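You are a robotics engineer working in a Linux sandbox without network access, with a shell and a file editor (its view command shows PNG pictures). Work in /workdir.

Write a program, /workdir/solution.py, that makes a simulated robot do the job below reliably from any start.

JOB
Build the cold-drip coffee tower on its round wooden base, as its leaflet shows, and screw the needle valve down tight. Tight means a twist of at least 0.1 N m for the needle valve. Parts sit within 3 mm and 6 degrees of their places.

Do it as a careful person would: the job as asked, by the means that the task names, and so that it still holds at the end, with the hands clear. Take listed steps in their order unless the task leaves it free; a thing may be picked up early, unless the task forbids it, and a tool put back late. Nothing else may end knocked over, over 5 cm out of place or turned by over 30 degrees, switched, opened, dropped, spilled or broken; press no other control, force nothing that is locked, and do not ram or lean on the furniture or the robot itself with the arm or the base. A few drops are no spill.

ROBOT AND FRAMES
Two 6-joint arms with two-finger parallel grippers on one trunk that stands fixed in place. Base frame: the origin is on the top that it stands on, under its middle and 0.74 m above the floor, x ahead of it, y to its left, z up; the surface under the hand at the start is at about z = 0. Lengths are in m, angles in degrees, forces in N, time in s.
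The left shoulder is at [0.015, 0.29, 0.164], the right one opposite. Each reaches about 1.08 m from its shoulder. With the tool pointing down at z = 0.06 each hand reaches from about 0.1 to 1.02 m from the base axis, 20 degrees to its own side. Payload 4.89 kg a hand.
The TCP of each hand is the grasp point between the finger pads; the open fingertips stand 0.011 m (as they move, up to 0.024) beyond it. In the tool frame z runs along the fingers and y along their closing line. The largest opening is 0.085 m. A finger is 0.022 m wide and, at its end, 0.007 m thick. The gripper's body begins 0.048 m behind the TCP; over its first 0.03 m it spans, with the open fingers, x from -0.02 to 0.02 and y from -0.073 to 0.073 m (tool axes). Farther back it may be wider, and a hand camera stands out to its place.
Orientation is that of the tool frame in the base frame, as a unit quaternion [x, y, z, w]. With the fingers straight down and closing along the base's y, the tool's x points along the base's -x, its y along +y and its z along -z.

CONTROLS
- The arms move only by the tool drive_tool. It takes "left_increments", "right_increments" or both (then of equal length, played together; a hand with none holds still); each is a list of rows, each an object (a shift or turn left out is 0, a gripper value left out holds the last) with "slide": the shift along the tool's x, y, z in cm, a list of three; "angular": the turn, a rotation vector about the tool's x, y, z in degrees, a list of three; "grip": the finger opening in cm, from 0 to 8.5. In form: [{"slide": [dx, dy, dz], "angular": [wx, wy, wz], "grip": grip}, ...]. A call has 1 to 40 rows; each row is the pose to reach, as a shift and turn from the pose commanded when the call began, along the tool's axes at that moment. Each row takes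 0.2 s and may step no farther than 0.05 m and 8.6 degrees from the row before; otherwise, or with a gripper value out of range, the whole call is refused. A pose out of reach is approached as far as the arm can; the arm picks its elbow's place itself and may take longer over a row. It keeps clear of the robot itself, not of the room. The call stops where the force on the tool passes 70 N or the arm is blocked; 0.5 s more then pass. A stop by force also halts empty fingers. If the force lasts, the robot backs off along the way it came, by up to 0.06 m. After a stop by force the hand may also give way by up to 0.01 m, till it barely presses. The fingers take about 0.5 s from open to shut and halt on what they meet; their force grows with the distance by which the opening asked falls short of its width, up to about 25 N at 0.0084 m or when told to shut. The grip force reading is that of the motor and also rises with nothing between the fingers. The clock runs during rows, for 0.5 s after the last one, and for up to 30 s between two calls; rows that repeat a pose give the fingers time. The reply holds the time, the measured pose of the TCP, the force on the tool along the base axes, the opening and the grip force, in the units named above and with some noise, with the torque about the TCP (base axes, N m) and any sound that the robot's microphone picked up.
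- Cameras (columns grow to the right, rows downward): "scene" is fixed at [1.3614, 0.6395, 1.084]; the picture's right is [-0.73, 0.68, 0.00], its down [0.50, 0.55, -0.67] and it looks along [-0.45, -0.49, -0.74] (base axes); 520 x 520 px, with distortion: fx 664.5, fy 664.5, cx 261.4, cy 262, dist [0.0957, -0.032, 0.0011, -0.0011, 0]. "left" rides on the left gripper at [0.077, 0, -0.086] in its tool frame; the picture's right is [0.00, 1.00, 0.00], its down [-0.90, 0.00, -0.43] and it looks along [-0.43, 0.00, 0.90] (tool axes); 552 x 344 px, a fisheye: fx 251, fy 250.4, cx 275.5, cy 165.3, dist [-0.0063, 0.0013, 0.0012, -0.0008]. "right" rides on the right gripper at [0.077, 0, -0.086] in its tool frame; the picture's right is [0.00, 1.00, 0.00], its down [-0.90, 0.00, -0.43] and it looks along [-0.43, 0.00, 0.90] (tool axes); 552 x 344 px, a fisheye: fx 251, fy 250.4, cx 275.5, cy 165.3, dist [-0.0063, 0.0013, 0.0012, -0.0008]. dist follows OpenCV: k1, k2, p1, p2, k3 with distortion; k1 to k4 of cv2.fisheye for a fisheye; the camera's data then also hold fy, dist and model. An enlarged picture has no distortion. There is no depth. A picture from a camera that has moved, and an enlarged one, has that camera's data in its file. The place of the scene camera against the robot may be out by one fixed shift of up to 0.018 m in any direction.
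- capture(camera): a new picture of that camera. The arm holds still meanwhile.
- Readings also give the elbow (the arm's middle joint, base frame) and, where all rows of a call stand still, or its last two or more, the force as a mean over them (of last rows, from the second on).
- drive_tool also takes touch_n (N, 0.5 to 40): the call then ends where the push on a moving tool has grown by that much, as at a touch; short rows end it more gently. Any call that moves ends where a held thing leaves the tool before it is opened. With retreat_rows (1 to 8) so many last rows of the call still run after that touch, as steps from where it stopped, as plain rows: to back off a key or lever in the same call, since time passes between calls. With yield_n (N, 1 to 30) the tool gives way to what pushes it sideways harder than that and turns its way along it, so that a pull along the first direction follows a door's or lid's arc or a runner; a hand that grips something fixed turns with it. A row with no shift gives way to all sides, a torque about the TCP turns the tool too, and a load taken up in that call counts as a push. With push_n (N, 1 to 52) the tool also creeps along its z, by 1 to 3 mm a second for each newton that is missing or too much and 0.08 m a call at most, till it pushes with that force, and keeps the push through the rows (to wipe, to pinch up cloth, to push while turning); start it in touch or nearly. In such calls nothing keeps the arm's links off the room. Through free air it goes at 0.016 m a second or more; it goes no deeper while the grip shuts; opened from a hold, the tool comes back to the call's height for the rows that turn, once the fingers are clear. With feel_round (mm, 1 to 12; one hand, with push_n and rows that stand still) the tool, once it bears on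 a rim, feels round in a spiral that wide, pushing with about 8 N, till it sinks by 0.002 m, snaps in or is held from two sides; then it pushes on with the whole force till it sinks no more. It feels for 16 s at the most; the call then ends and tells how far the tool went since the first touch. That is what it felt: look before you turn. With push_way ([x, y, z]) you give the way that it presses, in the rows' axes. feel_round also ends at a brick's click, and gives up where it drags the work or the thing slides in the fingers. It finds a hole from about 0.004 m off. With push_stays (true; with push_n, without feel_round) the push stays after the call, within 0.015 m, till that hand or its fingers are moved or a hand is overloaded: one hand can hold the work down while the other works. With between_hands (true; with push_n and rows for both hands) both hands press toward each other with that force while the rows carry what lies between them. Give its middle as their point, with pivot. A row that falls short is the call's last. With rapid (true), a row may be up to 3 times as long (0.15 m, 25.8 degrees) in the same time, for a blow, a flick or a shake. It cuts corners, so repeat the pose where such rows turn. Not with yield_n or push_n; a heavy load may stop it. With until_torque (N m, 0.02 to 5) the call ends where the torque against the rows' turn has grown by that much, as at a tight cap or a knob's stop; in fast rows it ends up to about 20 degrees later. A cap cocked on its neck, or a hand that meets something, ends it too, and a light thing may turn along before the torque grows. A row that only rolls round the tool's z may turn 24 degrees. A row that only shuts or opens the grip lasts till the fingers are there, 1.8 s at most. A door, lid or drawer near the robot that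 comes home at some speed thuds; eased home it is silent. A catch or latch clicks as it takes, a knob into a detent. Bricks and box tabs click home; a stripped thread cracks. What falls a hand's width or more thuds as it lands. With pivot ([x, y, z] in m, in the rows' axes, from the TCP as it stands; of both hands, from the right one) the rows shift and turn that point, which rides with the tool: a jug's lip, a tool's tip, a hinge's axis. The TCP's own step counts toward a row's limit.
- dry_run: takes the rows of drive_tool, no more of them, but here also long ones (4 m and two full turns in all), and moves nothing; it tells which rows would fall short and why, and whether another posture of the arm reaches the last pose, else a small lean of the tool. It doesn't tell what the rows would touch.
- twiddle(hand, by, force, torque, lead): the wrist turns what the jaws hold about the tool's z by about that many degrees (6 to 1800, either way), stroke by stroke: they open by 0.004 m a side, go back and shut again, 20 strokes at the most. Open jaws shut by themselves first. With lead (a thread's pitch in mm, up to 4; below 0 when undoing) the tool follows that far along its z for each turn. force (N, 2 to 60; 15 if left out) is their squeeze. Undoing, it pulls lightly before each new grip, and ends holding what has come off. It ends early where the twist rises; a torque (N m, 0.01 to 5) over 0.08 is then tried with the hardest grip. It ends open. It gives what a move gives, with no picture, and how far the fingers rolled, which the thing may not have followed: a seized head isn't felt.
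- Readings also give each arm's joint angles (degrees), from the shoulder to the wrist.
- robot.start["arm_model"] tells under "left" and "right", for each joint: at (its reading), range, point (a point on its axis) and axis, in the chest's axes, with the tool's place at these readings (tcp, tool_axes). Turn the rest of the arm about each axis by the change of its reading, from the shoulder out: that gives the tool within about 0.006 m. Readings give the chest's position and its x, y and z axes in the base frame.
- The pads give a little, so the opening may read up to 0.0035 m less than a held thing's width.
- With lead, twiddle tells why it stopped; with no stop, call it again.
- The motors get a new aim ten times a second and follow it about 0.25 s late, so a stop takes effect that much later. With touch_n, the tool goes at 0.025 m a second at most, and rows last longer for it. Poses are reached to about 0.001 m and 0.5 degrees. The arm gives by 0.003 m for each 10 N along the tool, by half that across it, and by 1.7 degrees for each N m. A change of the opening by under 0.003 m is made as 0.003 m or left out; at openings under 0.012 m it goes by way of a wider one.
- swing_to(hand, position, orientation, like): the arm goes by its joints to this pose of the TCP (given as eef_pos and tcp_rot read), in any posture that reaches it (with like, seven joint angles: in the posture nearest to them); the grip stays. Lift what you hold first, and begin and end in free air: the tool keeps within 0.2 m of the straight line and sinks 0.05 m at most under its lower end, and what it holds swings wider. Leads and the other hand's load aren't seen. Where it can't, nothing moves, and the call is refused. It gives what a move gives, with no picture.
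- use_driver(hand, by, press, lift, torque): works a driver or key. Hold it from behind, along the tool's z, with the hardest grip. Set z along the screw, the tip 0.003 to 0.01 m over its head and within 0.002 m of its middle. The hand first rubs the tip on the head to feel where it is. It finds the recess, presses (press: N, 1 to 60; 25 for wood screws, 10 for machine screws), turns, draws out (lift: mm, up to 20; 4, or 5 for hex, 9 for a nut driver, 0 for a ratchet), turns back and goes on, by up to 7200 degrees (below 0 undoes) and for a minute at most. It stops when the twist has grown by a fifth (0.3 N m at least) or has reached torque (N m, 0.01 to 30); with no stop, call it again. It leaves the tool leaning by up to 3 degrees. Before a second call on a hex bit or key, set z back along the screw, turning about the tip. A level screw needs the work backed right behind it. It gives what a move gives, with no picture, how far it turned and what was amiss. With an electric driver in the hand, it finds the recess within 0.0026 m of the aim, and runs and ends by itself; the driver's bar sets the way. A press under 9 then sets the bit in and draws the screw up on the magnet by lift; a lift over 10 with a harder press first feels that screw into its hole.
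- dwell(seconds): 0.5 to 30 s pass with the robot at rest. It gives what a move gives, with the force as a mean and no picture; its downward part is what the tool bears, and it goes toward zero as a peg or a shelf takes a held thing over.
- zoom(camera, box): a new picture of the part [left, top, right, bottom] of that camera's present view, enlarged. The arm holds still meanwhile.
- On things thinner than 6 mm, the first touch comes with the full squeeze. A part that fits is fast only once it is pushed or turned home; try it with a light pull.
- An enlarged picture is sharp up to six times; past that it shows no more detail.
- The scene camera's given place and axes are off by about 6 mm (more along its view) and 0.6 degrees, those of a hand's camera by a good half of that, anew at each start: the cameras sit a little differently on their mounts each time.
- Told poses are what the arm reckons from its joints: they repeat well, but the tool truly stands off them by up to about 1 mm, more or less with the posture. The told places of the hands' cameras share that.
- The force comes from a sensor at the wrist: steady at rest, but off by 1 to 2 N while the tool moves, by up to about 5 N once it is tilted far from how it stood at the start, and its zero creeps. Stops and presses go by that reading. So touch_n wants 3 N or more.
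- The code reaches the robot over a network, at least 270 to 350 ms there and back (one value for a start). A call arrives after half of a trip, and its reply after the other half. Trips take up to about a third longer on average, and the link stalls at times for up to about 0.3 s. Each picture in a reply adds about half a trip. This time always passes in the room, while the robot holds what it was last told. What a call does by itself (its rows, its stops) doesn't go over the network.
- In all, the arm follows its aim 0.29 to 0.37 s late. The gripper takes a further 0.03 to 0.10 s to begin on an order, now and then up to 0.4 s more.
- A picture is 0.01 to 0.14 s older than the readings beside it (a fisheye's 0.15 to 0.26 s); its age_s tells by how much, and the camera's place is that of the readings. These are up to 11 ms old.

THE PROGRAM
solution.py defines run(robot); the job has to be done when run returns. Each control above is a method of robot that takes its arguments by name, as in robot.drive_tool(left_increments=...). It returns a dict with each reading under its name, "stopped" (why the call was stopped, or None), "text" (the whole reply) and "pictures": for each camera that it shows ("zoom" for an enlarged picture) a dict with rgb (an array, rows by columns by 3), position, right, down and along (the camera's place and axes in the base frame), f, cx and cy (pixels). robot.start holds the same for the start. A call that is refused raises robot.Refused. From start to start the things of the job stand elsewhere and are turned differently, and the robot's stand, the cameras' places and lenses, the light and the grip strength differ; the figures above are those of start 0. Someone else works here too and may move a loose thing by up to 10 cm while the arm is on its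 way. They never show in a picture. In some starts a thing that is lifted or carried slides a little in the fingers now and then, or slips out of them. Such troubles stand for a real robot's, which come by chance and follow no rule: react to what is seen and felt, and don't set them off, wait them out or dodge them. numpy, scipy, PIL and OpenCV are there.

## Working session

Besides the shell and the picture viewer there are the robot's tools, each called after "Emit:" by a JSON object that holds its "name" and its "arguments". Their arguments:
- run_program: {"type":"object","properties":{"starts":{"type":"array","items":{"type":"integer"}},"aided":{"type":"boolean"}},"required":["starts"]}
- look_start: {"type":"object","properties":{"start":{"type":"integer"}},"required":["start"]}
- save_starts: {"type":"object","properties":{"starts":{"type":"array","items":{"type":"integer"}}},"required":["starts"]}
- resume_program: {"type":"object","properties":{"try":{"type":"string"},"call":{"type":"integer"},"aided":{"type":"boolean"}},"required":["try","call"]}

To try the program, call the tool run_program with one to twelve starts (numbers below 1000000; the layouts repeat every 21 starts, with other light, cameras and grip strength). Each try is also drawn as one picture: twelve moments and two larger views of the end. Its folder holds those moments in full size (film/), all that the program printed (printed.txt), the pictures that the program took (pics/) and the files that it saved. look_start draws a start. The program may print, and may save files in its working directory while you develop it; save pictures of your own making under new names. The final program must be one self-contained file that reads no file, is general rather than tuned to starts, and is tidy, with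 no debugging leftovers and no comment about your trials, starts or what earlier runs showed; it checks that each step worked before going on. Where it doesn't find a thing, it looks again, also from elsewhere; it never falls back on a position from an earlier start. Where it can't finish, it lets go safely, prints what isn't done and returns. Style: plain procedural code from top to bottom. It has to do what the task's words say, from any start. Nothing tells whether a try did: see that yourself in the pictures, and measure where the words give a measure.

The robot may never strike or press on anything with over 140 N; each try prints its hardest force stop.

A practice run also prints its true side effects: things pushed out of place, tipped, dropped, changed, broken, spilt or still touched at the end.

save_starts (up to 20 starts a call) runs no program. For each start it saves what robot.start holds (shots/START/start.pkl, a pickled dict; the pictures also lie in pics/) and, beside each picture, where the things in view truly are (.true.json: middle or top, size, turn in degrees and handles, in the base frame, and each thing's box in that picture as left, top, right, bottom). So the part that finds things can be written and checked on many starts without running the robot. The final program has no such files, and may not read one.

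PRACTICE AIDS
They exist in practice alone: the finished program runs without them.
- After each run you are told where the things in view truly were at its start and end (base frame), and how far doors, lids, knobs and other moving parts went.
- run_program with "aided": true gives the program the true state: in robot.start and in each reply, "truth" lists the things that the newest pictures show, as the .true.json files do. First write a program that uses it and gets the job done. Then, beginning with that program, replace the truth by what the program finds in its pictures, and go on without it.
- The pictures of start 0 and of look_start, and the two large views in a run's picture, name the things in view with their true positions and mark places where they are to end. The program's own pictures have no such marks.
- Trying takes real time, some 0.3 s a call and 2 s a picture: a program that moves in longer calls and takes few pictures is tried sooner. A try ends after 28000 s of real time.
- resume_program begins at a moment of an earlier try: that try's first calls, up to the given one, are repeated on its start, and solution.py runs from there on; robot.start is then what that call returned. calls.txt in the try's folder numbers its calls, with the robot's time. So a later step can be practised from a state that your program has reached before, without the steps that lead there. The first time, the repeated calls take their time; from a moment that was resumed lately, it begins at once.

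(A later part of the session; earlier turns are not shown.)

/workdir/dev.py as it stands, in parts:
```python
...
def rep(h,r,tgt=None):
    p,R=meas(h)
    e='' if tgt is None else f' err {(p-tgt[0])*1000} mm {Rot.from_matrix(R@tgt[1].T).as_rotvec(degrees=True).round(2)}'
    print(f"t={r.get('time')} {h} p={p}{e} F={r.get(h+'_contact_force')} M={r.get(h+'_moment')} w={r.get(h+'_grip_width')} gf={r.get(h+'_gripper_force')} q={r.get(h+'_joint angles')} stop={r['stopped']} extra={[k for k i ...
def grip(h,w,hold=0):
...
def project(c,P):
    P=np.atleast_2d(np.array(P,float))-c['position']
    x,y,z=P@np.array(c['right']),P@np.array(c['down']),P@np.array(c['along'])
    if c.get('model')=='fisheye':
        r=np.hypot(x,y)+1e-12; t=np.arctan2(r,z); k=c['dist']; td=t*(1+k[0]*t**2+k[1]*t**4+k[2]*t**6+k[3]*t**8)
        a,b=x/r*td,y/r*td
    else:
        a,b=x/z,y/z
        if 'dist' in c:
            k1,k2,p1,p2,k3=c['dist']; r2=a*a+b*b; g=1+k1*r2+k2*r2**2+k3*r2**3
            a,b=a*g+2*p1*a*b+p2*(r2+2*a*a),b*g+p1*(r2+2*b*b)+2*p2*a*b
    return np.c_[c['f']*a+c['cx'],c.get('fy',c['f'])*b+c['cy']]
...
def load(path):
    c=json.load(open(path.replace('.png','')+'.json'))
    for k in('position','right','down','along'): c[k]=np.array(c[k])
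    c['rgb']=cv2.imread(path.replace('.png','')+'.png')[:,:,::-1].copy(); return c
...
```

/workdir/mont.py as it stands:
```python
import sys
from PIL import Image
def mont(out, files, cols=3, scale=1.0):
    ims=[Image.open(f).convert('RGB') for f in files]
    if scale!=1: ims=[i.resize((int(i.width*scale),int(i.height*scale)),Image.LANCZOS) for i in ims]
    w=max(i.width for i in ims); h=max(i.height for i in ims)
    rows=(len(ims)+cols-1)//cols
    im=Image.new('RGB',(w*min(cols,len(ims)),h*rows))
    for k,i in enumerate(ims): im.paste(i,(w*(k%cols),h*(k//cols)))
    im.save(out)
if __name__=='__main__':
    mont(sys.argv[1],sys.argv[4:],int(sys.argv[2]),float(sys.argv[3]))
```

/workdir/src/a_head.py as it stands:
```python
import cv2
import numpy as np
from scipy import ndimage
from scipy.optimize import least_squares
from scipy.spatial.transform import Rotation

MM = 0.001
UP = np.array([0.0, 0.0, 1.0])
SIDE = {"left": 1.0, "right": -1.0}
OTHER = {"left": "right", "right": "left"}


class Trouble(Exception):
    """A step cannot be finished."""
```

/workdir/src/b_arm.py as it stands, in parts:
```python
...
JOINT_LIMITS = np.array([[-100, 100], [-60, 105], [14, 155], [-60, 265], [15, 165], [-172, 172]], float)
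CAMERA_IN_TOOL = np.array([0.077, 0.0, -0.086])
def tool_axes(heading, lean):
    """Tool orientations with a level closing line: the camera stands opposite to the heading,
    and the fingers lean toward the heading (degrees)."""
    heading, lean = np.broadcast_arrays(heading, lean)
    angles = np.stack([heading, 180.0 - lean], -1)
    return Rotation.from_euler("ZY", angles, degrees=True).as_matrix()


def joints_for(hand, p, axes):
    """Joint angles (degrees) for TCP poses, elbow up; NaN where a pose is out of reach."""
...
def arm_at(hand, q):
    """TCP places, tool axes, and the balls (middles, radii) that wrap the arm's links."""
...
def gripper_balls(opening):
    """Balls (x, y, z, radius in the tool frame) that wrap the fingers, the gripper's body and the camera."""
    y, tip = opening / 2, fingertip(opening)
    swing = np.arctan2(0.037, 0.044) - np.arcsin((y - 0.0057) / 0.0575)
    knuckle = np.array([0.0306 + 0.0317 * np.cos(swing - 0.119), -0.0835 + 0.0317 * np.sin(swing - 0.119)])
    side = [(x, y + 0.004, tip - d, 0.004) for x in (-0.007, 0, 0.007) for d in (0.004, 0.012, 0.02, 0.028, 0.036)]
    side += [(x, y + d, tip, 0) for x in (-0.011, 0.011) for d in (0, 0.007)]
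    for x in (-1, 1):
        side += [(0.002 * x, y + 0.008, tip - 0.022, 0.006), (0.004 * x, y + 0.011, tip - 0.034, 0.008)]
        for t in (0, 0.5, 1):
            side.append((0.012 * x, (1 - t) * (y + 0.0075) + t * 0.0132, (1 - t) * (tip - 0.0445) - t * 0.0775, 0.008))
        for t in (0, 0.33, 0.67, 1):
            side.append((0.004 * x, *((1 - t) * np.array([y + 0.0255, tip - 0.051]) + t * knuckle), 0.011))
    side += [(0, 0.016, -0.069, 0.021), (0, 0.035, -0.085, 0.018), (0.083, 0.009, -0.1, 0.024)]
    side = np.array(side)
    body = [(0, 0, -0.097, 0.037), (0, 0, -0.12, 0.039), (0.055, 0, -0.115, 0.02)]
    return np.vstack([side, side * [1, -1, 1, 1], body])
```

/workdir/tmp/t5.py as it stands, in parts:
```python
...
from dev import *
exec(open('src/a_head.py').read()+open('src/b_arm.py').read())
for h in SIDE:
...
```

View /workdir/tmp/a.png

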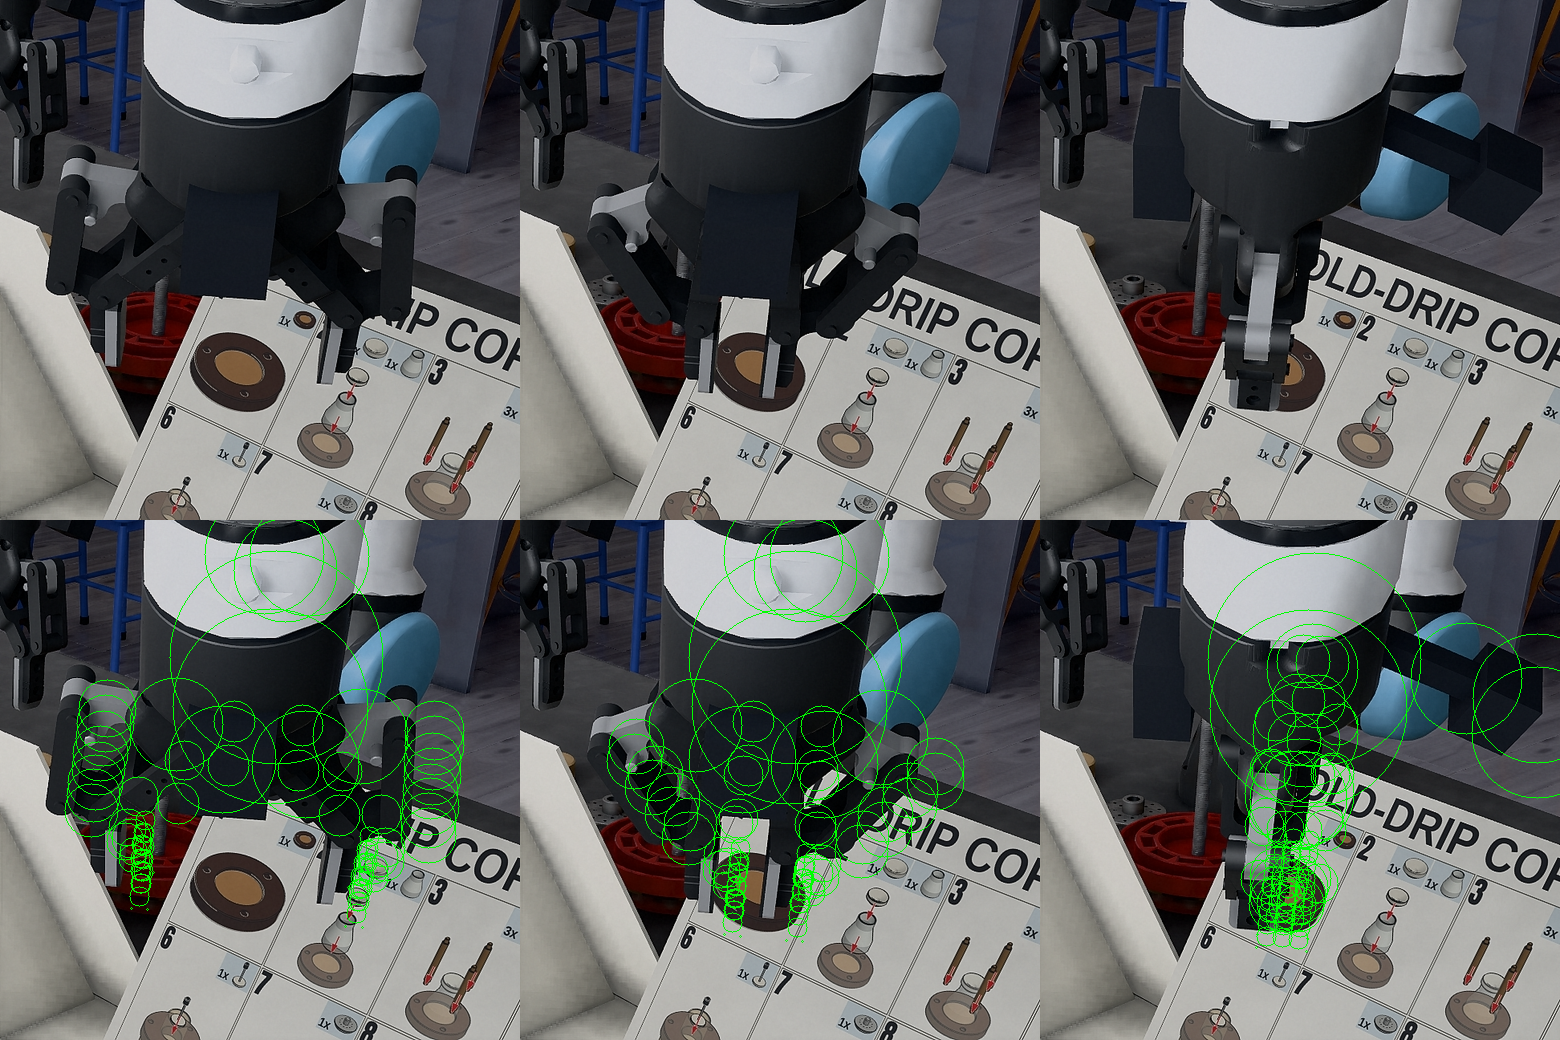

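```bash
cd /workdir; python3 - <<'E'
s=open('src/b_arm.py').read()
s=s.replace("(0.055, 0, -0.115, 0.02)]","(0.055, 0, -0.115, 0.02)]\n    body += [(-0.05, 0, z, 0.02) for z in (-0.069, -0.085, -0.1)]")
open('src/b_arm.py','w').write(s)
E
cat > src/c_parts.py <<'E'
SOLIDS = {
    "base": [(0, 70, 0, 20)],
    "ring": [(22, 68, 0, 20)],
    "post": [(0, 7.5, 0, 114)],
    "carafe": [(0, 36, 0, 30), (0, 30, 30, 50), (0, 23, 50, 72)],
    "funnel": [(0, 27, 0, 17)],
    "chamber": [(0, 27.5, 0, 66)],
    "filter": [(0, 18.5, 0, 5), (0, 6, 5, 54)],
    "sieve": [(0, 28, 0, 10), (0, 7, 10, 24)],
    "finial": [(0, 9, 0, 27)],
    "vessel": [(0, 29, 0, 80)],
    "lid": [(0, 30, 0, 18)],
    "needle": [(0, 3, 0, 80), (0, 12, 80, 92)],
}
E
cat > src/d_room.py <<'E'

# ---------------------------------------------------------------- keeping clear

LEAFLET_HEIGHT, LEAFLET_LEAN, LEAFLET_FOOT = 0.259, 0.149, 0.195


def turned(angle):
    """The turn about the vertical by so many degrees."""
    return Rotation.from_euler("z", angle, degrees=True).as_matrix()


def leaflet_gap(leaflet, points):
    """Distance to the wedge that a standing leaflet and its props fill."""
    local = (points - [*leaflet["ridge"], 0]) @ turned(leaflet["facing"])
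    across = np.inf
    for foot in (LEAFLET_LEAN, LEAFLET_LEAN - LEAFLET_FOOT):
        slope = np.array([foot, -LEAFLET_HEIGHT]) / np.hypot(foot, LEAFLET_HEIGHT)
        x, z = local[..., 0], local[..., 2] - LEAFLET_HEIGHT
        along = np.maximum(x * slope[0] + z * slope[1], 0)
        across = np.minimum(across, np.hypot(x - along * slope[0], z - along * slope[1]))
    depth = -z / LEAFLET_HEIGHT
    inside = (x < depth * LEAFLET_LEAN) & (x > depth * (LEAFLET_LEAN - LEAFLET_FOOT))
    return np.hypot(np.where(inside, 0, across), np.maximum(abs(local[..., 1]) - leaflet["width"] / 2, 0))


def thing_gap(thing, points):
    """Distance to a part, or to a block such as the rack."""
    local = (points - thing["foot"]) @ thing["axes"]
    if "block" in thing:
        beyond = abs(local - [0, 0, thing["block"][2] / 2]) - np.array(thing["block"]) / 2
        return np.linalg.norm(np.maximum(beyond, 0), axis=-1) + np.minimum(beyond.max(-1), 0)
    r, z, gap = np.hypot(local[..., 0], local[..., 1]), local[..., 2], np.inf
    for inner, outer, low, high in np.array(SOLIDS[thing["kind"]]) * MM:
        a, b = np.maximum(inner - r if inner else -1, r - outer), np.maximum(low - z, z - high)
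        gap = np.minimum(gap, np.hypot(np.maximum(a, 0), np.maximum(b, 0)) + np.minimum(np.maximum(a, b), 0))
    return gap


def held_balls(kind, foot, axes):
    """Points (as balls of no radius) on the outside of a part that has this pose in the tool frame."""
    points = []
    for _, outer, low, high in SOLIDS[kind]:
        around = np.linspace(0, 2 * np.pi, int(np.clip(outer / 2, 6, 24)), endpoint=False)
        for z in np.linspace(low, high, 2 + int((high - low) / 22)):
            points.append(np.c_[outer * np.cos(around), outer * np.sin(around), z + 0 * around] * MM)
    points = np.vstack(points) @ axes.T + foot
    return np.c_[points, np.zeros(len(points))]


def balls_gap(things, points, radii):
    """For each pose, the least distance from its balls to the things."""
    least = np.full(len(points), 1.0)
    low, high = points.min(1) - 0.16, points.max(1) + 0.16
    for thing in things:
        reach = max(thing["block"]) / 2 if "block" in thing else 0
        near = ((thing["foot"] + reach > low) & (thing["foot"] - reach < high)).all(1)
        if near.any():
            least[near] = np.minimum(least[near], (thing_gap(thing, points[near]) - radii).min(1))
    return least


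def clearances(job, hand, q, balls, skip=()):
    """For each posture: the arm's and the hand's distance to everything, and the hand's to the table."""
    p, axes, links, radii = arm_at(hand, q)
    tool = p[:, None] + np.einsum("nij,kj->nki", axes, balls[:, :3])
    things = [t for t in job["things"] + job["blocks"] if t is not job["held"][hand] and not any(t is s for s in skip)]
    things = [t for t in things if t is not job["held"][OTHER[hand]]]
    arm = np.minimum(balls_gap(things, links[:, 36:], radii[36:]), (links[..., 2] - radii).min(1))
    near = balls_gap(things, tool, balls[:, 3])
    for leaflet in job["leaflets"]:
        arm = np.minimum(arm, (leaflet_gap(leaflet, links) - radii).min(1))
        near = np.minimum(near, (leaflet_gap(leaflet, tool[:, ::3]) - balls[::3, 3]).min(1) - 0.005)
    other_p, _, other_links, _ = arm_at(OTHER[hand], posture(job, OTHER[hand]))
    ours, theirs = np.concatenate([links[:, ::3], p[:, None]], 1), np.vstack([other_links[0, ::3], other_p])
    arm = np.minimum(arm, np.linalg.norm(ours[:, :, None] - theirs, axis=-1).min((1, 2)) - 0.16)
    return arm, near, (tool[..., 2] - balls[:, 3]).min(1)


def hand_balls(job, hand, opening=None):
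    """Balls round the hand and what it holds."""
    balls = gripper_balls(job["now"][hand + "_grip_width"] if opening is None else opening)
    held = job["held"][hand]
    return balls if held is None else np.vstack([balls, held_balls(held["kind"], *held["in_hand"])])


def posture(job, hand):
    return np.delete(np.array(job["now"][hand + "_joint angles"], float), 2)


def between(a, b, step=2.0):
    """Postures along the straight way from one to another."""
    count = int(np.max(abs(b - a) * [1.5, 1.5, 1, 0.6, 0.6, 0.25]) / step) + 2
    return a + (b - a) * np.linspace(0, 1, count)[:, None]


def find_route(job, hand, goal, balls):
    """Postures to pass through on a clear way to the goal, or None."""
    start, weights = posture(job, hand), np.array([1.0, 1.0, 0.7, 0.4, 0.4, 0.2])
    room = lambda q: np.min(clearances(job, hand, q, balls), 0)
    ends = np.array([start, goal])
    at_ends = room(ends)

    def is_clear(a, b):
        q = between(a, b)
        away = np.linalg.norm((q[:, None] - ends) * weights, axis=-1)
        return (room(q) >= np.minimum(0.03, (at_ends - 0.003 + 0.0015 * away).min(1))).all()

    if is_clear(start, goal):
        return [start, goal]
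    random = np.random.default_rng(0)
    for spread in (0.5, 1.0, 2.0):
        share = np.clip(random.uniform(-0.3, 1.3, (150, 1)), 0, 1)
        nodes = start + share * (goal - start) + spread * random.normal([0, -14, 0, -8, 0, 0], [4, 8, 10, 14, 7, 20], (150, 6))
        nodes = np.clip(nodes, JOINT_LIMITS[:, 0] + [0, 0, 10, 0, 15, 0], JOINT_LIMITS[:, 1] - [0, 0, 0, 0, 15, 0])
        nodes = np.vstack([ends, nodes[room(nodes) > 0.035]])
        cost = np.linalg.norm((nodes[:, None] - nodes) * weights, axis=-1) + 3
        cost[0, 1] = cost[1, 0] = 0
        passed = set()
        for _ in range(120):
            _, before = dijkstra(cost, indices=1, return_predecessors=True)
            if before[0] < 0:
                break
            way = [0]
            while way[-1] != 1:
                way.append(before[way[-1]])
            for a, b in zip(way, way[1:]):
                if (a, b) not in passed and not is_clear(nodes[a], nodes[b]):
                    cost[a, b] = cost[b, a] = 0
                    break
                passed.add((a, b))
            else:
                return list(nodes[way])
    return None

E
sed -i 's/from scipy.spatial.transform import Rotation/from scipy.sparse.csgraph import dijkstra\nfrom scipy.spatial.transform import Rotation/' src/a_head.py
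cat > src/e_move.py <<'E'

# ---------------------------------------------------------------- moving

def ask(job, control, **arguments):
    """Call one of the robot's controls and keep its readings."""
    reply = getattr(job["robot"], control)(**arguments)
    job["now"].update({k: v for k, v in reply.items() if k.startswith(("left_", "right_", "time"))})
    return reply


def tcp(job, hand):
    """The measured place and axes of a hand."""
    now = job["now"]
    return np.array(now[hand + "_eef_pos"]), Rotation.from_quat(now[hand + "_tcp_rot"]).as_matrix()


def angle_between(a, b):
    """The angle (degrees) between two orientations."""
    return np.degrees(np.arccos(np.clip((np.sum(a * b, (-2, -1)) - 1) / 2, -1, 1)))


def play(job, hand, poses, grip=None, **options):
    """Drive through TCP poses, one row each; ends early where the robot stops."""
    for first in range(0, len(poses), 40):
        p0, axes0 = job["aim"][hand]
        rows = [{"slide": (100 * (p - p0) @ axes0).tolist(),
                 "angular": Rotation.from_matrix(axes0.T @ axes).as_rotvec(degrees=True).tolist()}
                for p, axes in poses[first:first + 40]]
        if grip is not None:
            rows[0]["grip"] = float(np.clip(100 * grip, 0, 8.5))
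        reply = ask(job, "drive_tool", **{hand + "_increments": rows}, **options)
        job["aim"][hand] = poses[first:first + 40][-1]
        if reply["stopped"] or "push_n" in options or "yield_n" in options:
            job["aim"][hand] = tcp(job, hand)
            if reply["stopped"]:
                break
    return reply


def straight(start, goal, step=0.03):
    """TCP poses along a straight line, the start left out."""
    (p0, axes0), (p1, axes1) = start, goal
    turn = Rotation.from_matrix(axes0.T @ axes1).as_rotvec()
    count = int(max(np.linalg.norm(p1 - p0) / step, np.degrees(np.linalg.norm(turn)) / 7) + 0.999) or 1
    return [(p0 + (p1 - p0) * t, axes0 @ Rotation.from_rotvec(turn * t).as_matrix()) for t in np.arange(1, count + 1) / count]


def slide(job, hand, p, axes=None, step=0.03, rest=0, **options):
    """Move the TCP in a straight line."""
    poses = straight(job["aim"][hand], (np.array(p, float), job["aim"][hand][1] if axes is None else axes), step)
    return play(job, hand, poses + poses[-1:] * rest, **options)


def set_grip(job, hand, opening):
    return play(job, hand, [job["aim"][hand]], grip=opening)


def travel(job, hand, p, axes, grip=None):
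    """Take a hand to a pose by a way that is clear of everything known."""
    goal = joints_for(hand, p, axes)[0]
    balls = hand_balls(job, hand)
    if grip is not None:
        balls = np.vstack([balls, gripper_balls(grip)])
    route = None if np.isnan(goal).any() else find_route(job, hand, goal, balls)
    if route is None:
        raise Trouble(f"no clear way for the {hand} hand")
    q = np.vstack([between(a, b, 0.25) for a, b in zip(route, route[1:])])
    places, turns = arm_at(hand, q)[:2]
    length = np.r_[0, np.cumsum(np.maximum(np.linalg.norm(np.diff(places, axis=0), axis=1) / 0.042,
                                           angle_between(turns[1:], turns[:-1]) / 7.4))]
    count = int(length[-1]) + 2
    pace = np.cumsum(np.r_[0.6, np.ones(count - 2), 0.4])
    picks = np.searchsorted(length, pace / pace[-1] * length[-1])[:-1]
    reply = play(job, hand, [(places[k], turns[k]) for k in picks] + [(np.array(p, float), axes)], grip=grip)
    if reply["stopped"]:
        raise Trouble(f"the {hand} arm was stopped on its way")
    return reply

E
cat > devjob.py <<'E'
import sys; sys.path.insert(0,'/workdir')
from dev import np,cv2,json,pickle,time,project,ray,onz,tri,load
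import glob
for _f in sorted(glob.glob('/workdir/src/[a-e]_*.py')): exec(compile(open(_f).read(),_f,'exec'))
NAMES={'tower base':'base','tower post':'post','brass finial':'finial','tower ring':'ring','small carafe':'carafe','drip funnel':'funnel','amber coffee chamber':'chamber','stemmed filter':'filter'}
def leaflets(dx,dy,cold=(0.477,0.15,0)):
    return [dict(ridge=(0.597+dx,-0.31+dy),facing=180,width=0.42),dict(ridge=(0.597+dx,0.635+dy),facing=180,width=0.42),dict(ridge=(cold[0]+dx,cold[1]+dy),facing=cold[2],width=0.42),dict(ridge=(0.49+dx,-0.75+dy),facing=0,width=0.36)]
def truth_things(truth):
    return [dict(kind=NAMES[t['name']],foot=np.array([*t['centre'][:2],t['foot_top_z'][0]]),axes=turned(t['yaw']),yaw=t['yaw']) for t in truth]
def new_job(robot):
    job=dict(robot=robot,now=dict(robot.start),held={'left':None,'right':None},things=[],blocks=[],leaflets=[])
    job['aim']={h:tcp(job,h) for h in SIDE}
    return job
def add(job,kind,x,y,z=0):
    job['things'].append(dict(kind=kind,foot=np.array([x,y,z]),axes=np.eye(3))); return job['things'][-1]
def of(job,kind): return [t for t in job['things'] if t['kind']==kind]
def rep(job,h,r,tag=''):
    p,R=tcp(job,h); a=job['aim'][h]
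    ex=[l for l in r['text'].split('\n') if not l.startswith(('left_','right_','chest','time','left joints','right joints'))]
    print(f"{tag} t={r.get('time')} {h[0]} p={p} e={((p-a[0])*1000).round(1)} {Rotation.from_matrix(R@a[1].T).as_rotvec(degrees=True).round(1)} F={r.get(h+'_contact_force')} M={r.get(h+'_moment')} w={r.get(h+'_grip_width')} gf={r.get(h+'_gripper_force')} {ex}")
def zoom_at(job,name,P,rad):
    if name=='scene': c=job['robot'].start['pictures']['scene'] if 'sc' not in job else job['sc']; W=H=520
    else:
        p,R=tcp(job,name); W,H=552,344
        c=dict(position=p+R@CAMERA_IN_TOOL,right=R@[0,1,0],down=R@[-0.902,0,-0.4317],along=R@[-0.4317,0,0.902],f=251.,cx=275.5,cy=165.3,model='fisheye',dist=[0,0,0,0])
    uv=project(c,P)[0]; h=c['f']*rad/np.linalg.norm(np.array(P)-c['position'])
    r=ask(job,'zoom',camera=name,box=[float(max(0,uv[0]-h)),float(max(0,uv[1]-h)),float(min(W,uv[0]+h)),float(min(H,uv[1]+h))])
    job['truth']=r.get('truth'); return r['pictures']['zoom']
def best_pose(job,hands,P,opening,skip,leans=np.arange(-50,51,5),heads=np.arange(0,360,10),extra=None,back=0.0,prefer=0.0003):
    best=(-9,)
    H,L=[a.ravel() for a in np.meshgrid(heads,leans)]; R=tool_axes(H,L)
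    for h in hands:
        q=joints_for(h,P-back*R[:,:,2],R); ok=~np.isnan(q).any(1)
        if not ok.any(): continue
        a,n,t=clearances(job,h,q[ok],gripper_balls(opening),skip)
        sc=np.minimum(np.minimum(a,0.02),np.minimum(n*2,0.02))-prefer*abs(L[ok])/10-(t<0.001)
        i=sc.argmax()
        if sc[i]>best[0]: best=(sc[i],h,H[ok][i],L[ok][i],a[i],n[i],t[i],q[ok][i].round())
    return best
E
cat > tmp/t7.py <<'E'
from devjob import *
class R: pass
for s in range(20):
    r=R(); r.start=pickle.load(open(f'shots/{s}/start.pkl','rb')); job=new_job(r)
    T=truth_things(json.load(open(f'shots/{s}/pics/000_scene.true.json'))['things'])
    c=r.start['pictures']['scene']; TT=json.load(open(f'shots/{s}/pics/000_scene.true.json'))['things']
    print(s,len(TT),end=' ')
    P=np.array([t['centre'] for t in TT]); uv=np.array([[(t['box'][0]+t['box'][2])/2,(t['box'][1]+t['box'][3])/2] for t in TT])
    print((project(c,P)-uv).mean(0).round(1),(project(c,P)-uv).std(0).round(1))
E
PYTHONPATH=. python3 tmp/t7.py
```

```text
Traceback (most recent call last):
  File "/workdir/tmp/t7.py", line 1, in <module>
    from devjob import *
  File "/workdir/devjob.py", line 2, in <module>
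    from dev import np,cv2,json,pickle,time,project,ray,onz,tri,load
  File "/workdir/dev.py", line 2, in <module>
    import numpy as np, cv2, json, pickle, time
ModuleNotFoundError: No module named 'cv2'
```

```bash
cd /workdir; echo $PYTHONPATH; cat > py <<'E'
#!/bin/bash
cd /workdir; PYTHONPATH=/workdir:$PYTHONPATH exec python3 "$@"
E
chmod +x py; ./py tmp/t7.py
cat > solution.py <<'E'
import sys; sys.path.insert(0,'/workdir')
from devjob import *
def run(robot):
    job=new_job(robot); job['things']=truth_things(robot.start['truth']); job['leaflets']=leaflets(0,0,(0.47,0.15,0))
    sc=robot.start['pictures']['scene']
    for h in SIDE: slide(job,h,tcp(job,h)[0]*[1,1,0]+[0,0,0.38])
    travel(job,'left',np.array([0.45,0.62,0.42]),tool_axes(0,0))
    travel(job,'right',np.array([0.45,-0.62,0.42]),tool_axes(0,0))
    for b in ([110,140,330,360],[160,280,440,500]): ask(job,'zoom',camera='scene',box=b)
    for h,pts in (('left',[((0.85,0.15,0.2),-90,0),((0.85,0.05,0.2),0,15),((0.78,0.1,0.2),170,-20)]),('right',[((0.82,-0.25,0.22),90,0),((0.8,-0.3,0.25),0,10),((0.76,-0.3,0.2),170,-10)])):
        for p,a,l in pts:
            r=travel(job,h,np.array(p),tool_axes(a,l)); rep(job,h,r)
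            ask(job,'zoom',camera=h,box=[150,0,400,250])
        travel(job,h,np.array([0.45,0.62*SIDE[h],0.42]),tool_axes(0,0))
E
```

```text
0 16 [-4.1 -9.7] [1.1 1.8]
1 16 [-7.7 -2.3] [0.9 1.1]
2 16 [5.9 5.4] [1.5 1.3]
3 16 [-7.5 -9.5] [0.5 1.1]
4 16 [-3.7  5. ] [2.1 2. ]
5 16 [ 0.2 -9.3] [1.3 2.3]
6 16 [-11.7  -0.8] [1.4 1.1]
7 16 [-0.   2.9] [0.6 1.1]
8 16 [-8.4  5. ] [0.5 1.7]
9 16 [-0.2 -0.3] [0.5 1. ]
10 16 [1.  7.1] [0.8 1.1]
11 16 [-5.8 -5.5] [0.7 1.1]
12 16 [ 3.2 -0.7] [1.4 3.5]
13 16 [ 2.4 -0.6] [1.6 2.4]
14 16 [0.3 4.4] [1.3 1.3]
15 16 [-8.   8.5] [0.7 1.3]
16 16 [-5.1 -3.3] [0.6 2.7]
17 16 [7.  1.3] [0.9 1.6]
18 16 [1.  0.9] [0.5 1.6]
19 16 [-11.9   6.3] [1.7 1.8]
```

Emit:
{"name": "run_program", "arguments": {"starts": [0], "aided": true}}

```text
start 0: the program crashed; ended at 21 s after 10 calls; force stops 0; side effects: none; picture: runs/007_start0/film.png
truly, at the start (base frame, m): tower base middle [0.797, -0.027, 0.01], turned 4.0 degrees; tower post middle [0.733, -0.193, 0.07], turned 90.0 degrees; tower post middle [0.687, -0.319, 0.07], turned 90.0 degrees; tower post middle [0.687, -0.277, 0.07], turned 90.0 degrees; tower post middle [0.687, -0.235, 0.07], turned 90.0 degrees; tower post middle [0.687, -0.193, 0.07], turned 90.0 degrees; tower post middle [0.687, -0.151, 0.07], turned 90.0 degrees; brass finial middle [0.795, -0.237, 0.013], turned 68.0 degrees; brass finial middle [0.805, -0.188, 0.013], turned -91.0 degrees; brass finial middle [0.663, 0.032, 0.013], turned -67.0 degrees; tower ring middle [0.946, 0.274, 0.01], turned 180.0 degrees; tower ring middle [0.752, 0.317, 0.01], turned -111.0 degrees; small carafe middle [0.774, 0.125, 0.036], turned 106.0 degrees; drip funnel middle [0.951, -0.019, 0.009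], turned -165.0 degrees; amber coffee chamber middle [0.912, 0.107, 0.033], turned -37.0 degrees; stemmed filter middle [0.926, -0.118, 0.027], turned 155.0 degrees
truly, at the end (base frame, m): tower base middle [0.797, -0.027, 0.01], turned 4.0 degrees; tower post middle [0.733, -0.193, 0.07], turned 90.0 degrees; tower post middle [0.687, -0.319, 0.07], turned 90.0 degrees; tower post middle [0.687, -0.277, 0.07], turned 90.0 degrees; tower post middle [0.687, -0.235, 0.07], turned 90.0 degrees; tower post middle [0.687, -0.193, 0.07], turned 90.0 degrees; tower post middle [0.687, -0.151, 0.07], turned 90.0 degrees; brass finial middle [0.795, -0.237, 0.013], turned 68.0 degrees; brass finial middle [0.805, -0.188, 0.013], turned -91.0 degrees; brass finial middle [0.663, 0.032, 0.013], turned -67.0 degrees; tower ring middle [0.946, 0.274, 0.01], turned 180.0 degrees; tower ring middle [0.752, 0.317, 0.01], turned -111.0 degrees; small carafe middle [0.774, 0.125, 0.036], turned 106.0 degrees; drip funnel middle [0.951, -0.019, 0.009], turned -165.0 degrees; amber coffee chamber middle [0.912, 0.107, 0.033], turned -37.0 degrees; stemmed filter middle [0.926, -0.118, 0.027], turned 155.0 degrees
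 t=16.3 l p=[0.8502 0.151  0.2001] e=[0.2 1.  0.1] [ 0.   0.2 -0. ] F=[-0.5, -1.1, -0.1] M=[0.16, -0.06, 0.0] w=0.0853 gf=0.0 []
 t=20.6 l p=[0.8502 0.0507 0.2008] e=[0.2 0.7 0.8] [ 0.2 -0.1  0. ] F=[-1.0, 0.4, -1.5] M=[-0.04, -0.18, -0.01] w=0.0853 gf=0.0 []
Traceback (most recent call last):
  File "solution.py", line 12, in run
    r=travel(job,h,np.array(p),tool_axes(a,l)); rep(job,h,r)
  File "/workdir/src/e_move.py", line 66, in travel
    raise Trouble(f"no clear way for the {hand} hand")
devjob.Trouble: no clear way for the left hand
```

```bash
cd /workdir; d=$(ls -d runs/* | tail -1); ls $d/pics/*.png | xargs -n1 basename | tr '\n' ' '; python3 mont.py tmp/a.png 4 1 $(ls $d/pics/*.png | tail -n +4)
```

```text
000_left.png 000_right.png 000_scene.png 006_zoom.png 007_zoom.png 010_zoom.png 012_zoom.png 
```

View /workdir/tmp/a.png

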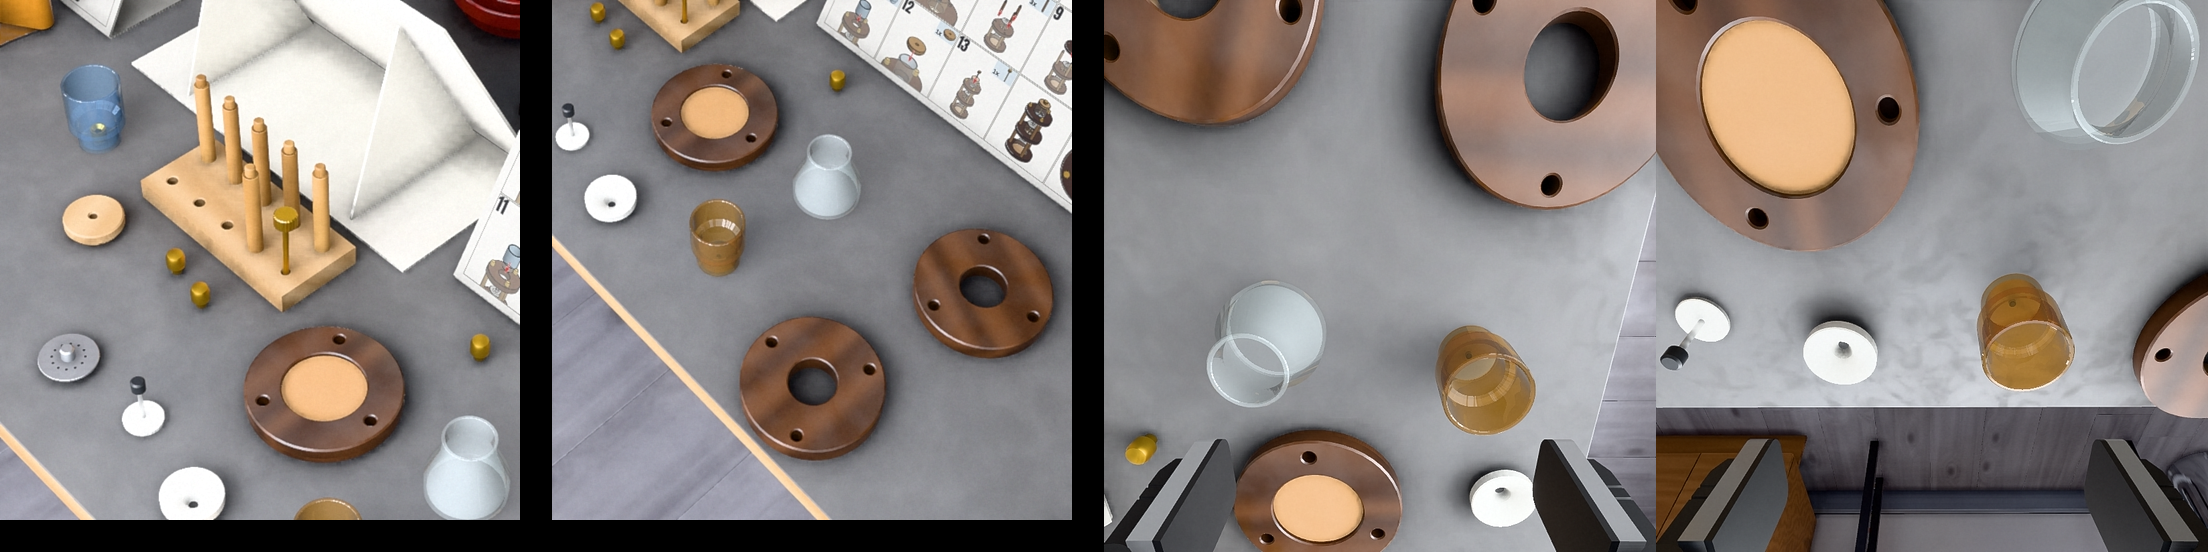

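```bash
cd /workdir; cat > tmp/t8.py <<'E'
from devjob import *
def calib(c,P,uv):
    def app(x):
        d=dict(c); R=Rotation.from_rotvec(x[3:]).as_matrix(); d['position']=c['position']+x[:3]
        for k in('right','down','along'): d[k]=R@c[k]
        return d
    s=least_squares(lambda x:np.r_[(project(app(x),P)-uv).ravel(),x[:3]*50,x[3:]*50],np.zeros(6)); print(s.x,s.fun.round(1)); return app(s.x)
a=calib(load('runs/007_start0/pics/006_zoom'),[(0.687,-0.319,0.127),(0.687,-0.277,0.127),(0.687,-0.235,0.127),(0.687,-0.193,0.127),(0.687,-0.151,0.127),(0.733,-0.193,0.127),(0.926,-0.118,0.054),(0.797,-0.027,0.02),(0.733,-0.235,0.025),(0.733,-0.319,0.025)],np.array([(201,76),(230,98),(260,120),(290,143),(321,166),(250,166),(137,381),(324,385),(227,225),(172,180)]))
b=calib(load('runs/004_start0/pics/009_zoom'),[(0.687,-0.319,0.127),(0.687,-0.277,0.127),(0.687,-0.235,0.127),(0.687,-0.193,0.127),(0.687,-0.151,0.127),(0.733,-0.193,0.127),(0.797,-0.027,0.02),(0.733,-0.235,0.025),(0.733,-0.319,0.025)],np.array([(337,107),(334,191),(331,266),(327,333),(324,393),(245,333),(180,428),(251,198),(248,72)]))
print('lid',tri([(a,(92,216)),(b,(115,40))]))
print('needle',tri([(a,(286,214)),(b,(255,361))]))
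print('sieve',onz(a,(67,348),0.022),onz(a,(69,357),0.008))
print('vessel',onz(a,(92,83),0.08),onz(a,(92,83),0.07),onz(a,(99,138),0.0))
E
./py tmp/t8.py
```

```text
[ 0.0058 -0.0089 -0.0106 -0.0144  0.0116 -0.0028] [ 0.3  1.2 -0.2  0.3 -0.8  0.1 -0.5 -0.5 -0.3 -0.4  0.5  0.   0.1 -0.6  0.3  1.6  0.3 -1.3  0.2 -0.5  0.3 -0.4 -0.5 -0.7  0.6 -0.1]
[-0.0043 -0.0051 -0.0002  0.0067 -0.0054 -0.001 ] [ 0.   0.4 -0.6  0.6 -0.8  0.2  0.3 -0.2  0.7 -0.4  0.4 -0.3 -0.5  0.8  0.   0.   0.6 -0.9 -0.2 -0.3 -0.   0.3 -0.3 -0. ]
lid [ 0.8164 -0.337   0.0176]
needle [ 0.7293 -0.1507  0.0952]
sieve [[ 0.9349 -0.2132  0.022 ]] [[ 0.934  -0.2145  0.008 ]]
vessel [[ 0.7377 -0.4323  0.08  ]] [[ 0.7313 -0.443   0.07  ]] [[ 0.7342 -0.4416  0.    ]]
```

```bash
cd /workdir; cat >> devjob.py <<'E'
def start0(robot):
    job=new_job(robot); job['things']=truth_things(robot.start['truth']); job['leaflets']=leaflets(0,0,(0.47,0.15,0))
    add(job,'lid',0.8164,-0.337); add(job,'needle',0.730,-0.151,0.005); add(job,'sieve',0.9345,-0.214); add(job,'vessel',0.733,-0.441)
    job['blocks']=[dict(foot=np.array([0.71,-0.235,0]),axes=np.eye(3),block=(0.095,0.215,0.025))]
    return job
def park(job,h): return travel(job,h,np.array([0.45,0.62*SIDE[h],0.42]),tool_axes(0,0))
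def grab(job,t,z,opening,hands=SIDE,close=0.0,P=None,up=0.06,**kw):
    P=t['foot']+[0,0,z] if P is None else P
    b=best_pose(job,hands,P,opening,[t],**kw); print(t['kind'],b); h=b[1]; R=tool_axes(b[2],b[3])
    P=P-kw.get('back',0)*R[:,2]
    if np.linalg.norm(tcp(job,OTHER[h])[0]-[0.45,-0.62*SIDE[h],0.42])>0.01: park(job,OTHER[h])
    rep(job,h,travel(job,h,P+[0,0,up],R,grip=opening),'above')
    zoom_at(job,h,t['foot']+[0,0,z],0.05)
    rep(job,h,slide(job,h,P,step=0.015),'down'); rep(job,h,set_grip(job,h,close),'shut')
    p,R=tcp(job,h); t['in_hand']=(R.T@(t['foot']-p),R.T@t['axes']); job['held'][h]=t
    rep(job,h,slide(job,h,P+[0,0,up],step=0.015),'lift')
    return h,P,R
E
cat > solution.py <<'E'
import sys; sys.path.insert(0,'/workdir')
from devjob import *
def run(robot):
    job=start0(robot)
    sc=robot.start['pictures']['scene']
    for h in SIDE: slide(job,h,tcp(job,h)[0]*[1,1,0]+[0,0,0.38])
    for kind,k,z,op,back,size in (('carafe',0,0.066,0.085,0.012,0.05),('chamber',0,0.058,0.08,0.012,0.05),('funnel',0,0.014,0.075,0.012,0.04),('filter',0,0.05,0.04,0.016,0.04),('sieve',0,0.018,0.04,0.018,0.04),('finial',0,0.02,0.035,0.016,0.025),('lid',0,0.014,0.08,0.012,0.04),('vessel',0,0.062,0.08,0.012,0.05),('post',0,0.10,0.035,0.01,0.07),('needle',0,0.085,0.04,0.016,0.06)):
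        t=of(job,kind)[k]
        try:
            h,P,R=grab(job,t,z,op,back=back,up=0.06)
            Q=np.array([0.80,0.1*SIDE[h],0.30]); d=sc['position']-Q
            az=np.degrees(np.arctan2(d[1],d[0])); el=np.degrees(np.arcsin(d[2]/np.linalg.norm(d)))
            lean=np.degrees(np.arctan2(R[:2,2]@[R[1,1],-R[0,1]],-R[2,2]))
            best=None
            for sg in (1,-1):
                R2=tool_axes(az if sg>0 else az+180,lean+sg*el)
                if not np.isnan(joints_for(h,Q,R2)).any() and (best is None or abs(lean+sg*el)<best[0]): best=(abs(lean+sg*el),R2)
            print('lean',lean,best[0])
            rep(job,h,travel(job,h,Q,best[1]),'show')
            p,R2=tcp(job,h); f=p+R2@t['in_hand'][0]; ax=R2@t['in_hand'][1][:,2]
            zoom_at(job,'scene',f+ax*SOLIDS[kind][-1][3]*0.0005-[0.0058,-0.0089,-0.0106]+np.cross([-0.0144,0.0116,-0.0028],d),size); pickle.dump((f,ax),open(kind+'.pkl','wb'))
            travel(job,h,P+[0,0,0.06],R)
            rep(job,h,slide(job,h,P,step=0.01,touch_n=6),'back'); set_grip(job,h,op); job['held'][h]=None; slide(job,h,P+[0,0,0.06])
        except Trouble as e: print(e); return
E
```

```text
(no output)
```

Emit:
{"name": "run_program", "arguments": {"starts": [0], "aided": true}}

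```text
start 0: the program ran to its end; ended at 258 s after 114 calls; force stops 0; side effects: none; picture: runs/008_start0/film.png
truly, at the start (base frame, m): tower base middle [0.797, -0.027, 0.01], turned 4.0 degrees; tower post middle [0.733, -0.193, 0.07], turned 90.0 degrees; tower post middle [0.687, -0.319, 0.07], turned 90.0 degrees; tower post middle [0.687, -0.277, 0.07], turned 90.0 degrees; tower post middle [0.687, -0.235, 0.07], turned 90.0 degrees; tower post middle [0.687, -0.193, 0.07], turned 90.0 degrees; tower post middle [0.687, -0.151, 0.07], turned 90.0 degrees; brass finial middle [0.795, -0.237, 0.013], turned 68.0 degrees; brass finial middle [0.805, -0.188, 0.013], turned -91.0 degrees; brass finial middle [0.663, 0.032, 0.013], turned -67.0 degrees; tower ring middle [0.946, 0.274, 0.01], turned 180.0 degrees; tower ring middle [0.752, 0.317, 0.01], turned -111.0 degrees; small carafe middle [0.774, 0.125, 0.036], turned 106.0 degrees; drip funnel middle [0.951, -0.019, 0.009], turned -165.0 degrees; amber coffee chamber middle [0.912, 0.107, 0.033], turned -37.0 degrees; stemmed filter middle [0.926, -0.118, 0.027], turned 155.0 degrees
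truly, at the end (base frame, m): tower base middle [0.797, -0.027, 0.01], turned 4.0 degrees; tower post middle [0.732, -0.193, 0.07], turned 91.0 degrees; tower post middle [0.687, -0.319, 0.07], turned 90.0 degrees; tower post middle [0.687, -0.277, 0.07], turned 90.0 degrees; tower post middle [0.687, -0.235, 0.07], turned 90.0 degrees; tower post middle [0.687, -0.193, 0.07], turned 90.0 degrees; tower post middle [0.687, -0.151, 0.07], turned 90.0 degrees; brass finial middle [0.794, -0.237, 0.013], turned 69.0 degrees; brass finial middle [0.805, -0.188, 0.013], turned -91.0 degrees; brass finial middle [0.663, 0.032, 0.013], turned -67.0 degrees; tower ring middle [0.946, 0.274, 0.01], turned 180.0 degrees; tower ring middle [0.752, 0.317, 0.01], turned -111.0 degrees; small carafe middle [0.775, 0.125, 0.036], turned 106.0 degrees; drip funnel middle [0.951, -0.018, 0.009], turned -165.0 degrees; amber coffee chamber middle [0.912, 0.107, 0.033], turned -37.0 degrees; stemmed filter middle [0.926, -0.118, 0.027], turned 155.0 degrees
 w=0.0348 gf=0.1 ['hardest press of base, trunk or arm so far: 75 N', 'stops so far: 1']
shut t=221.8 r p=[ 0.7327 -0.1924  0.1233] e=[-0.3  0.6  0.3] [ 0.2 -0.2 -0.1] F=[-0.7, 0.3, 0.6] M=[-0.03, -0.15, 0.01] w=0.0148 gf=24.9 ['hardest press of base, trunk or arm so far: 75 N', 'stops so far: 1']
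lift t=223.6 r p=[ 0.7325 -0.1927  0.1826] e=[-0.5  0.3 -0.4] [ 0.2 -0.2 -0.1] F=[-0.7, 0.2, -0.5] M=[-0.06, -0.11, -0.04] w=0.0148 gf=24.9 ['hardest press of base, trunk or arm so far: 75 N', 'stops so far: 1']
lean -0.006877144023117232 40.17129914763881
show t=227.2 r p=[ 0.7995 -0.0998  0.3001] e=[-0.5  0.2  0.1] [ 0.1 -0.2  0.2] F=[-1.6, -0.6, -0.8] M=[0.01, -0.17, -0.14] w=0.0148 gf=25.0 ['hardest press of base, trunk or arm so far: 75 N', 'stops so far: 1']
back t=234.9 r p=[ 0.7322 -0.1926  0.1234] e=[-0.8  0.4  0.4] [-0.  -0.   0.3] F=[-0.3, 0.0, 0.5] M=[-0.02, -0.05, 0.0] w=0.0148 gf=24.3 ['hardest press of base, trunk or arm so far: 75 N', 'stops so far: 1']
needle (np.float64(0.017342132080814844), 'right', np.int64(50), np.int64(-15), np.float64(0.08071954203588011), np.float64(0.008896066040407422), np.float64(0.08068761751563673), array([ 14.,  44.,  62.,  94.,  99., -35.]))
above t=241.3 r p=[ 0.732  -0.1468  0.166 ] e=[-0.7  1.   0.5] [ 0.2 -0.1 -0. ] F=[-0.3, 0.9, 0.2] M=[-0.11, -0.09, 0.03] w=0.0403 gf=0.1 ['hardest press of base, trunk or arm so far: 75 N', 'stops so far: 1']
down t=243.5 r p=[ 0.7318 -0.1473  0.1055] e=[-0.9  0.5  0. ] [ 0.2 -0.1  0.1] F=[-0.3, 0.8, 0.6] M=[-0.09, -0.1, 0.04] w=0.0403 gf=0.0 ['hardest press of base, trunk or arm so far: 75 N', 'stops so far: 1']
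shut t=245.0 r p=[ 0.7319 -0.1473  0.1056] e=[-0.8  0.5  0.1] [ 0.1 -0.2  0.1] F=[0.1, 0.5, 0.4] M=[-0.11, -0.07, 0.02] w=0.022 gf=25.3 ['hardest press of base, trunk or arm so far: 75 N', 'stops so far: 1']
lift t=246.7 r p=[ 0.7319 -0.1471  0.1657] e=[-0.8  0.7  0.2] [ 0.2 -0.1  0.1] F=[0.0, 0.4, -1.1] M=[-0.06, -0.02, -0.01] w=0.022 gf=24.4 ['hardest press of base, trunk or arm so far: 75 N', 'stops so far: 1']
lean -14.75689685837239 25.421279433289538
show t=249.1 r p=[ 0.7993 -0.0998  0.3002] e=[-0.7  0.2  0.2] [-0.   0.2 -0.2] F=[-0.8, -0.9, -0.9] M=[0.05, -0.06, -0.06] w=0.022 gf=24.9 ['hardest press of base, trunk or arm so far: 75 N', 'stops so far: 1']
back t=255.3 r p=[ 0.7316 -0.1471  0.1055] e=[-1.1  0.7  0. ] [ 0.  -0.2  0.1] F=[0.0, 0.5, 0.0] M=[-0.06, -0.06, 0.04] w=0.022 gf=24.9 ['hardest press of base, trunk or arm so far: 75 N', 'stops so far: 1']
```

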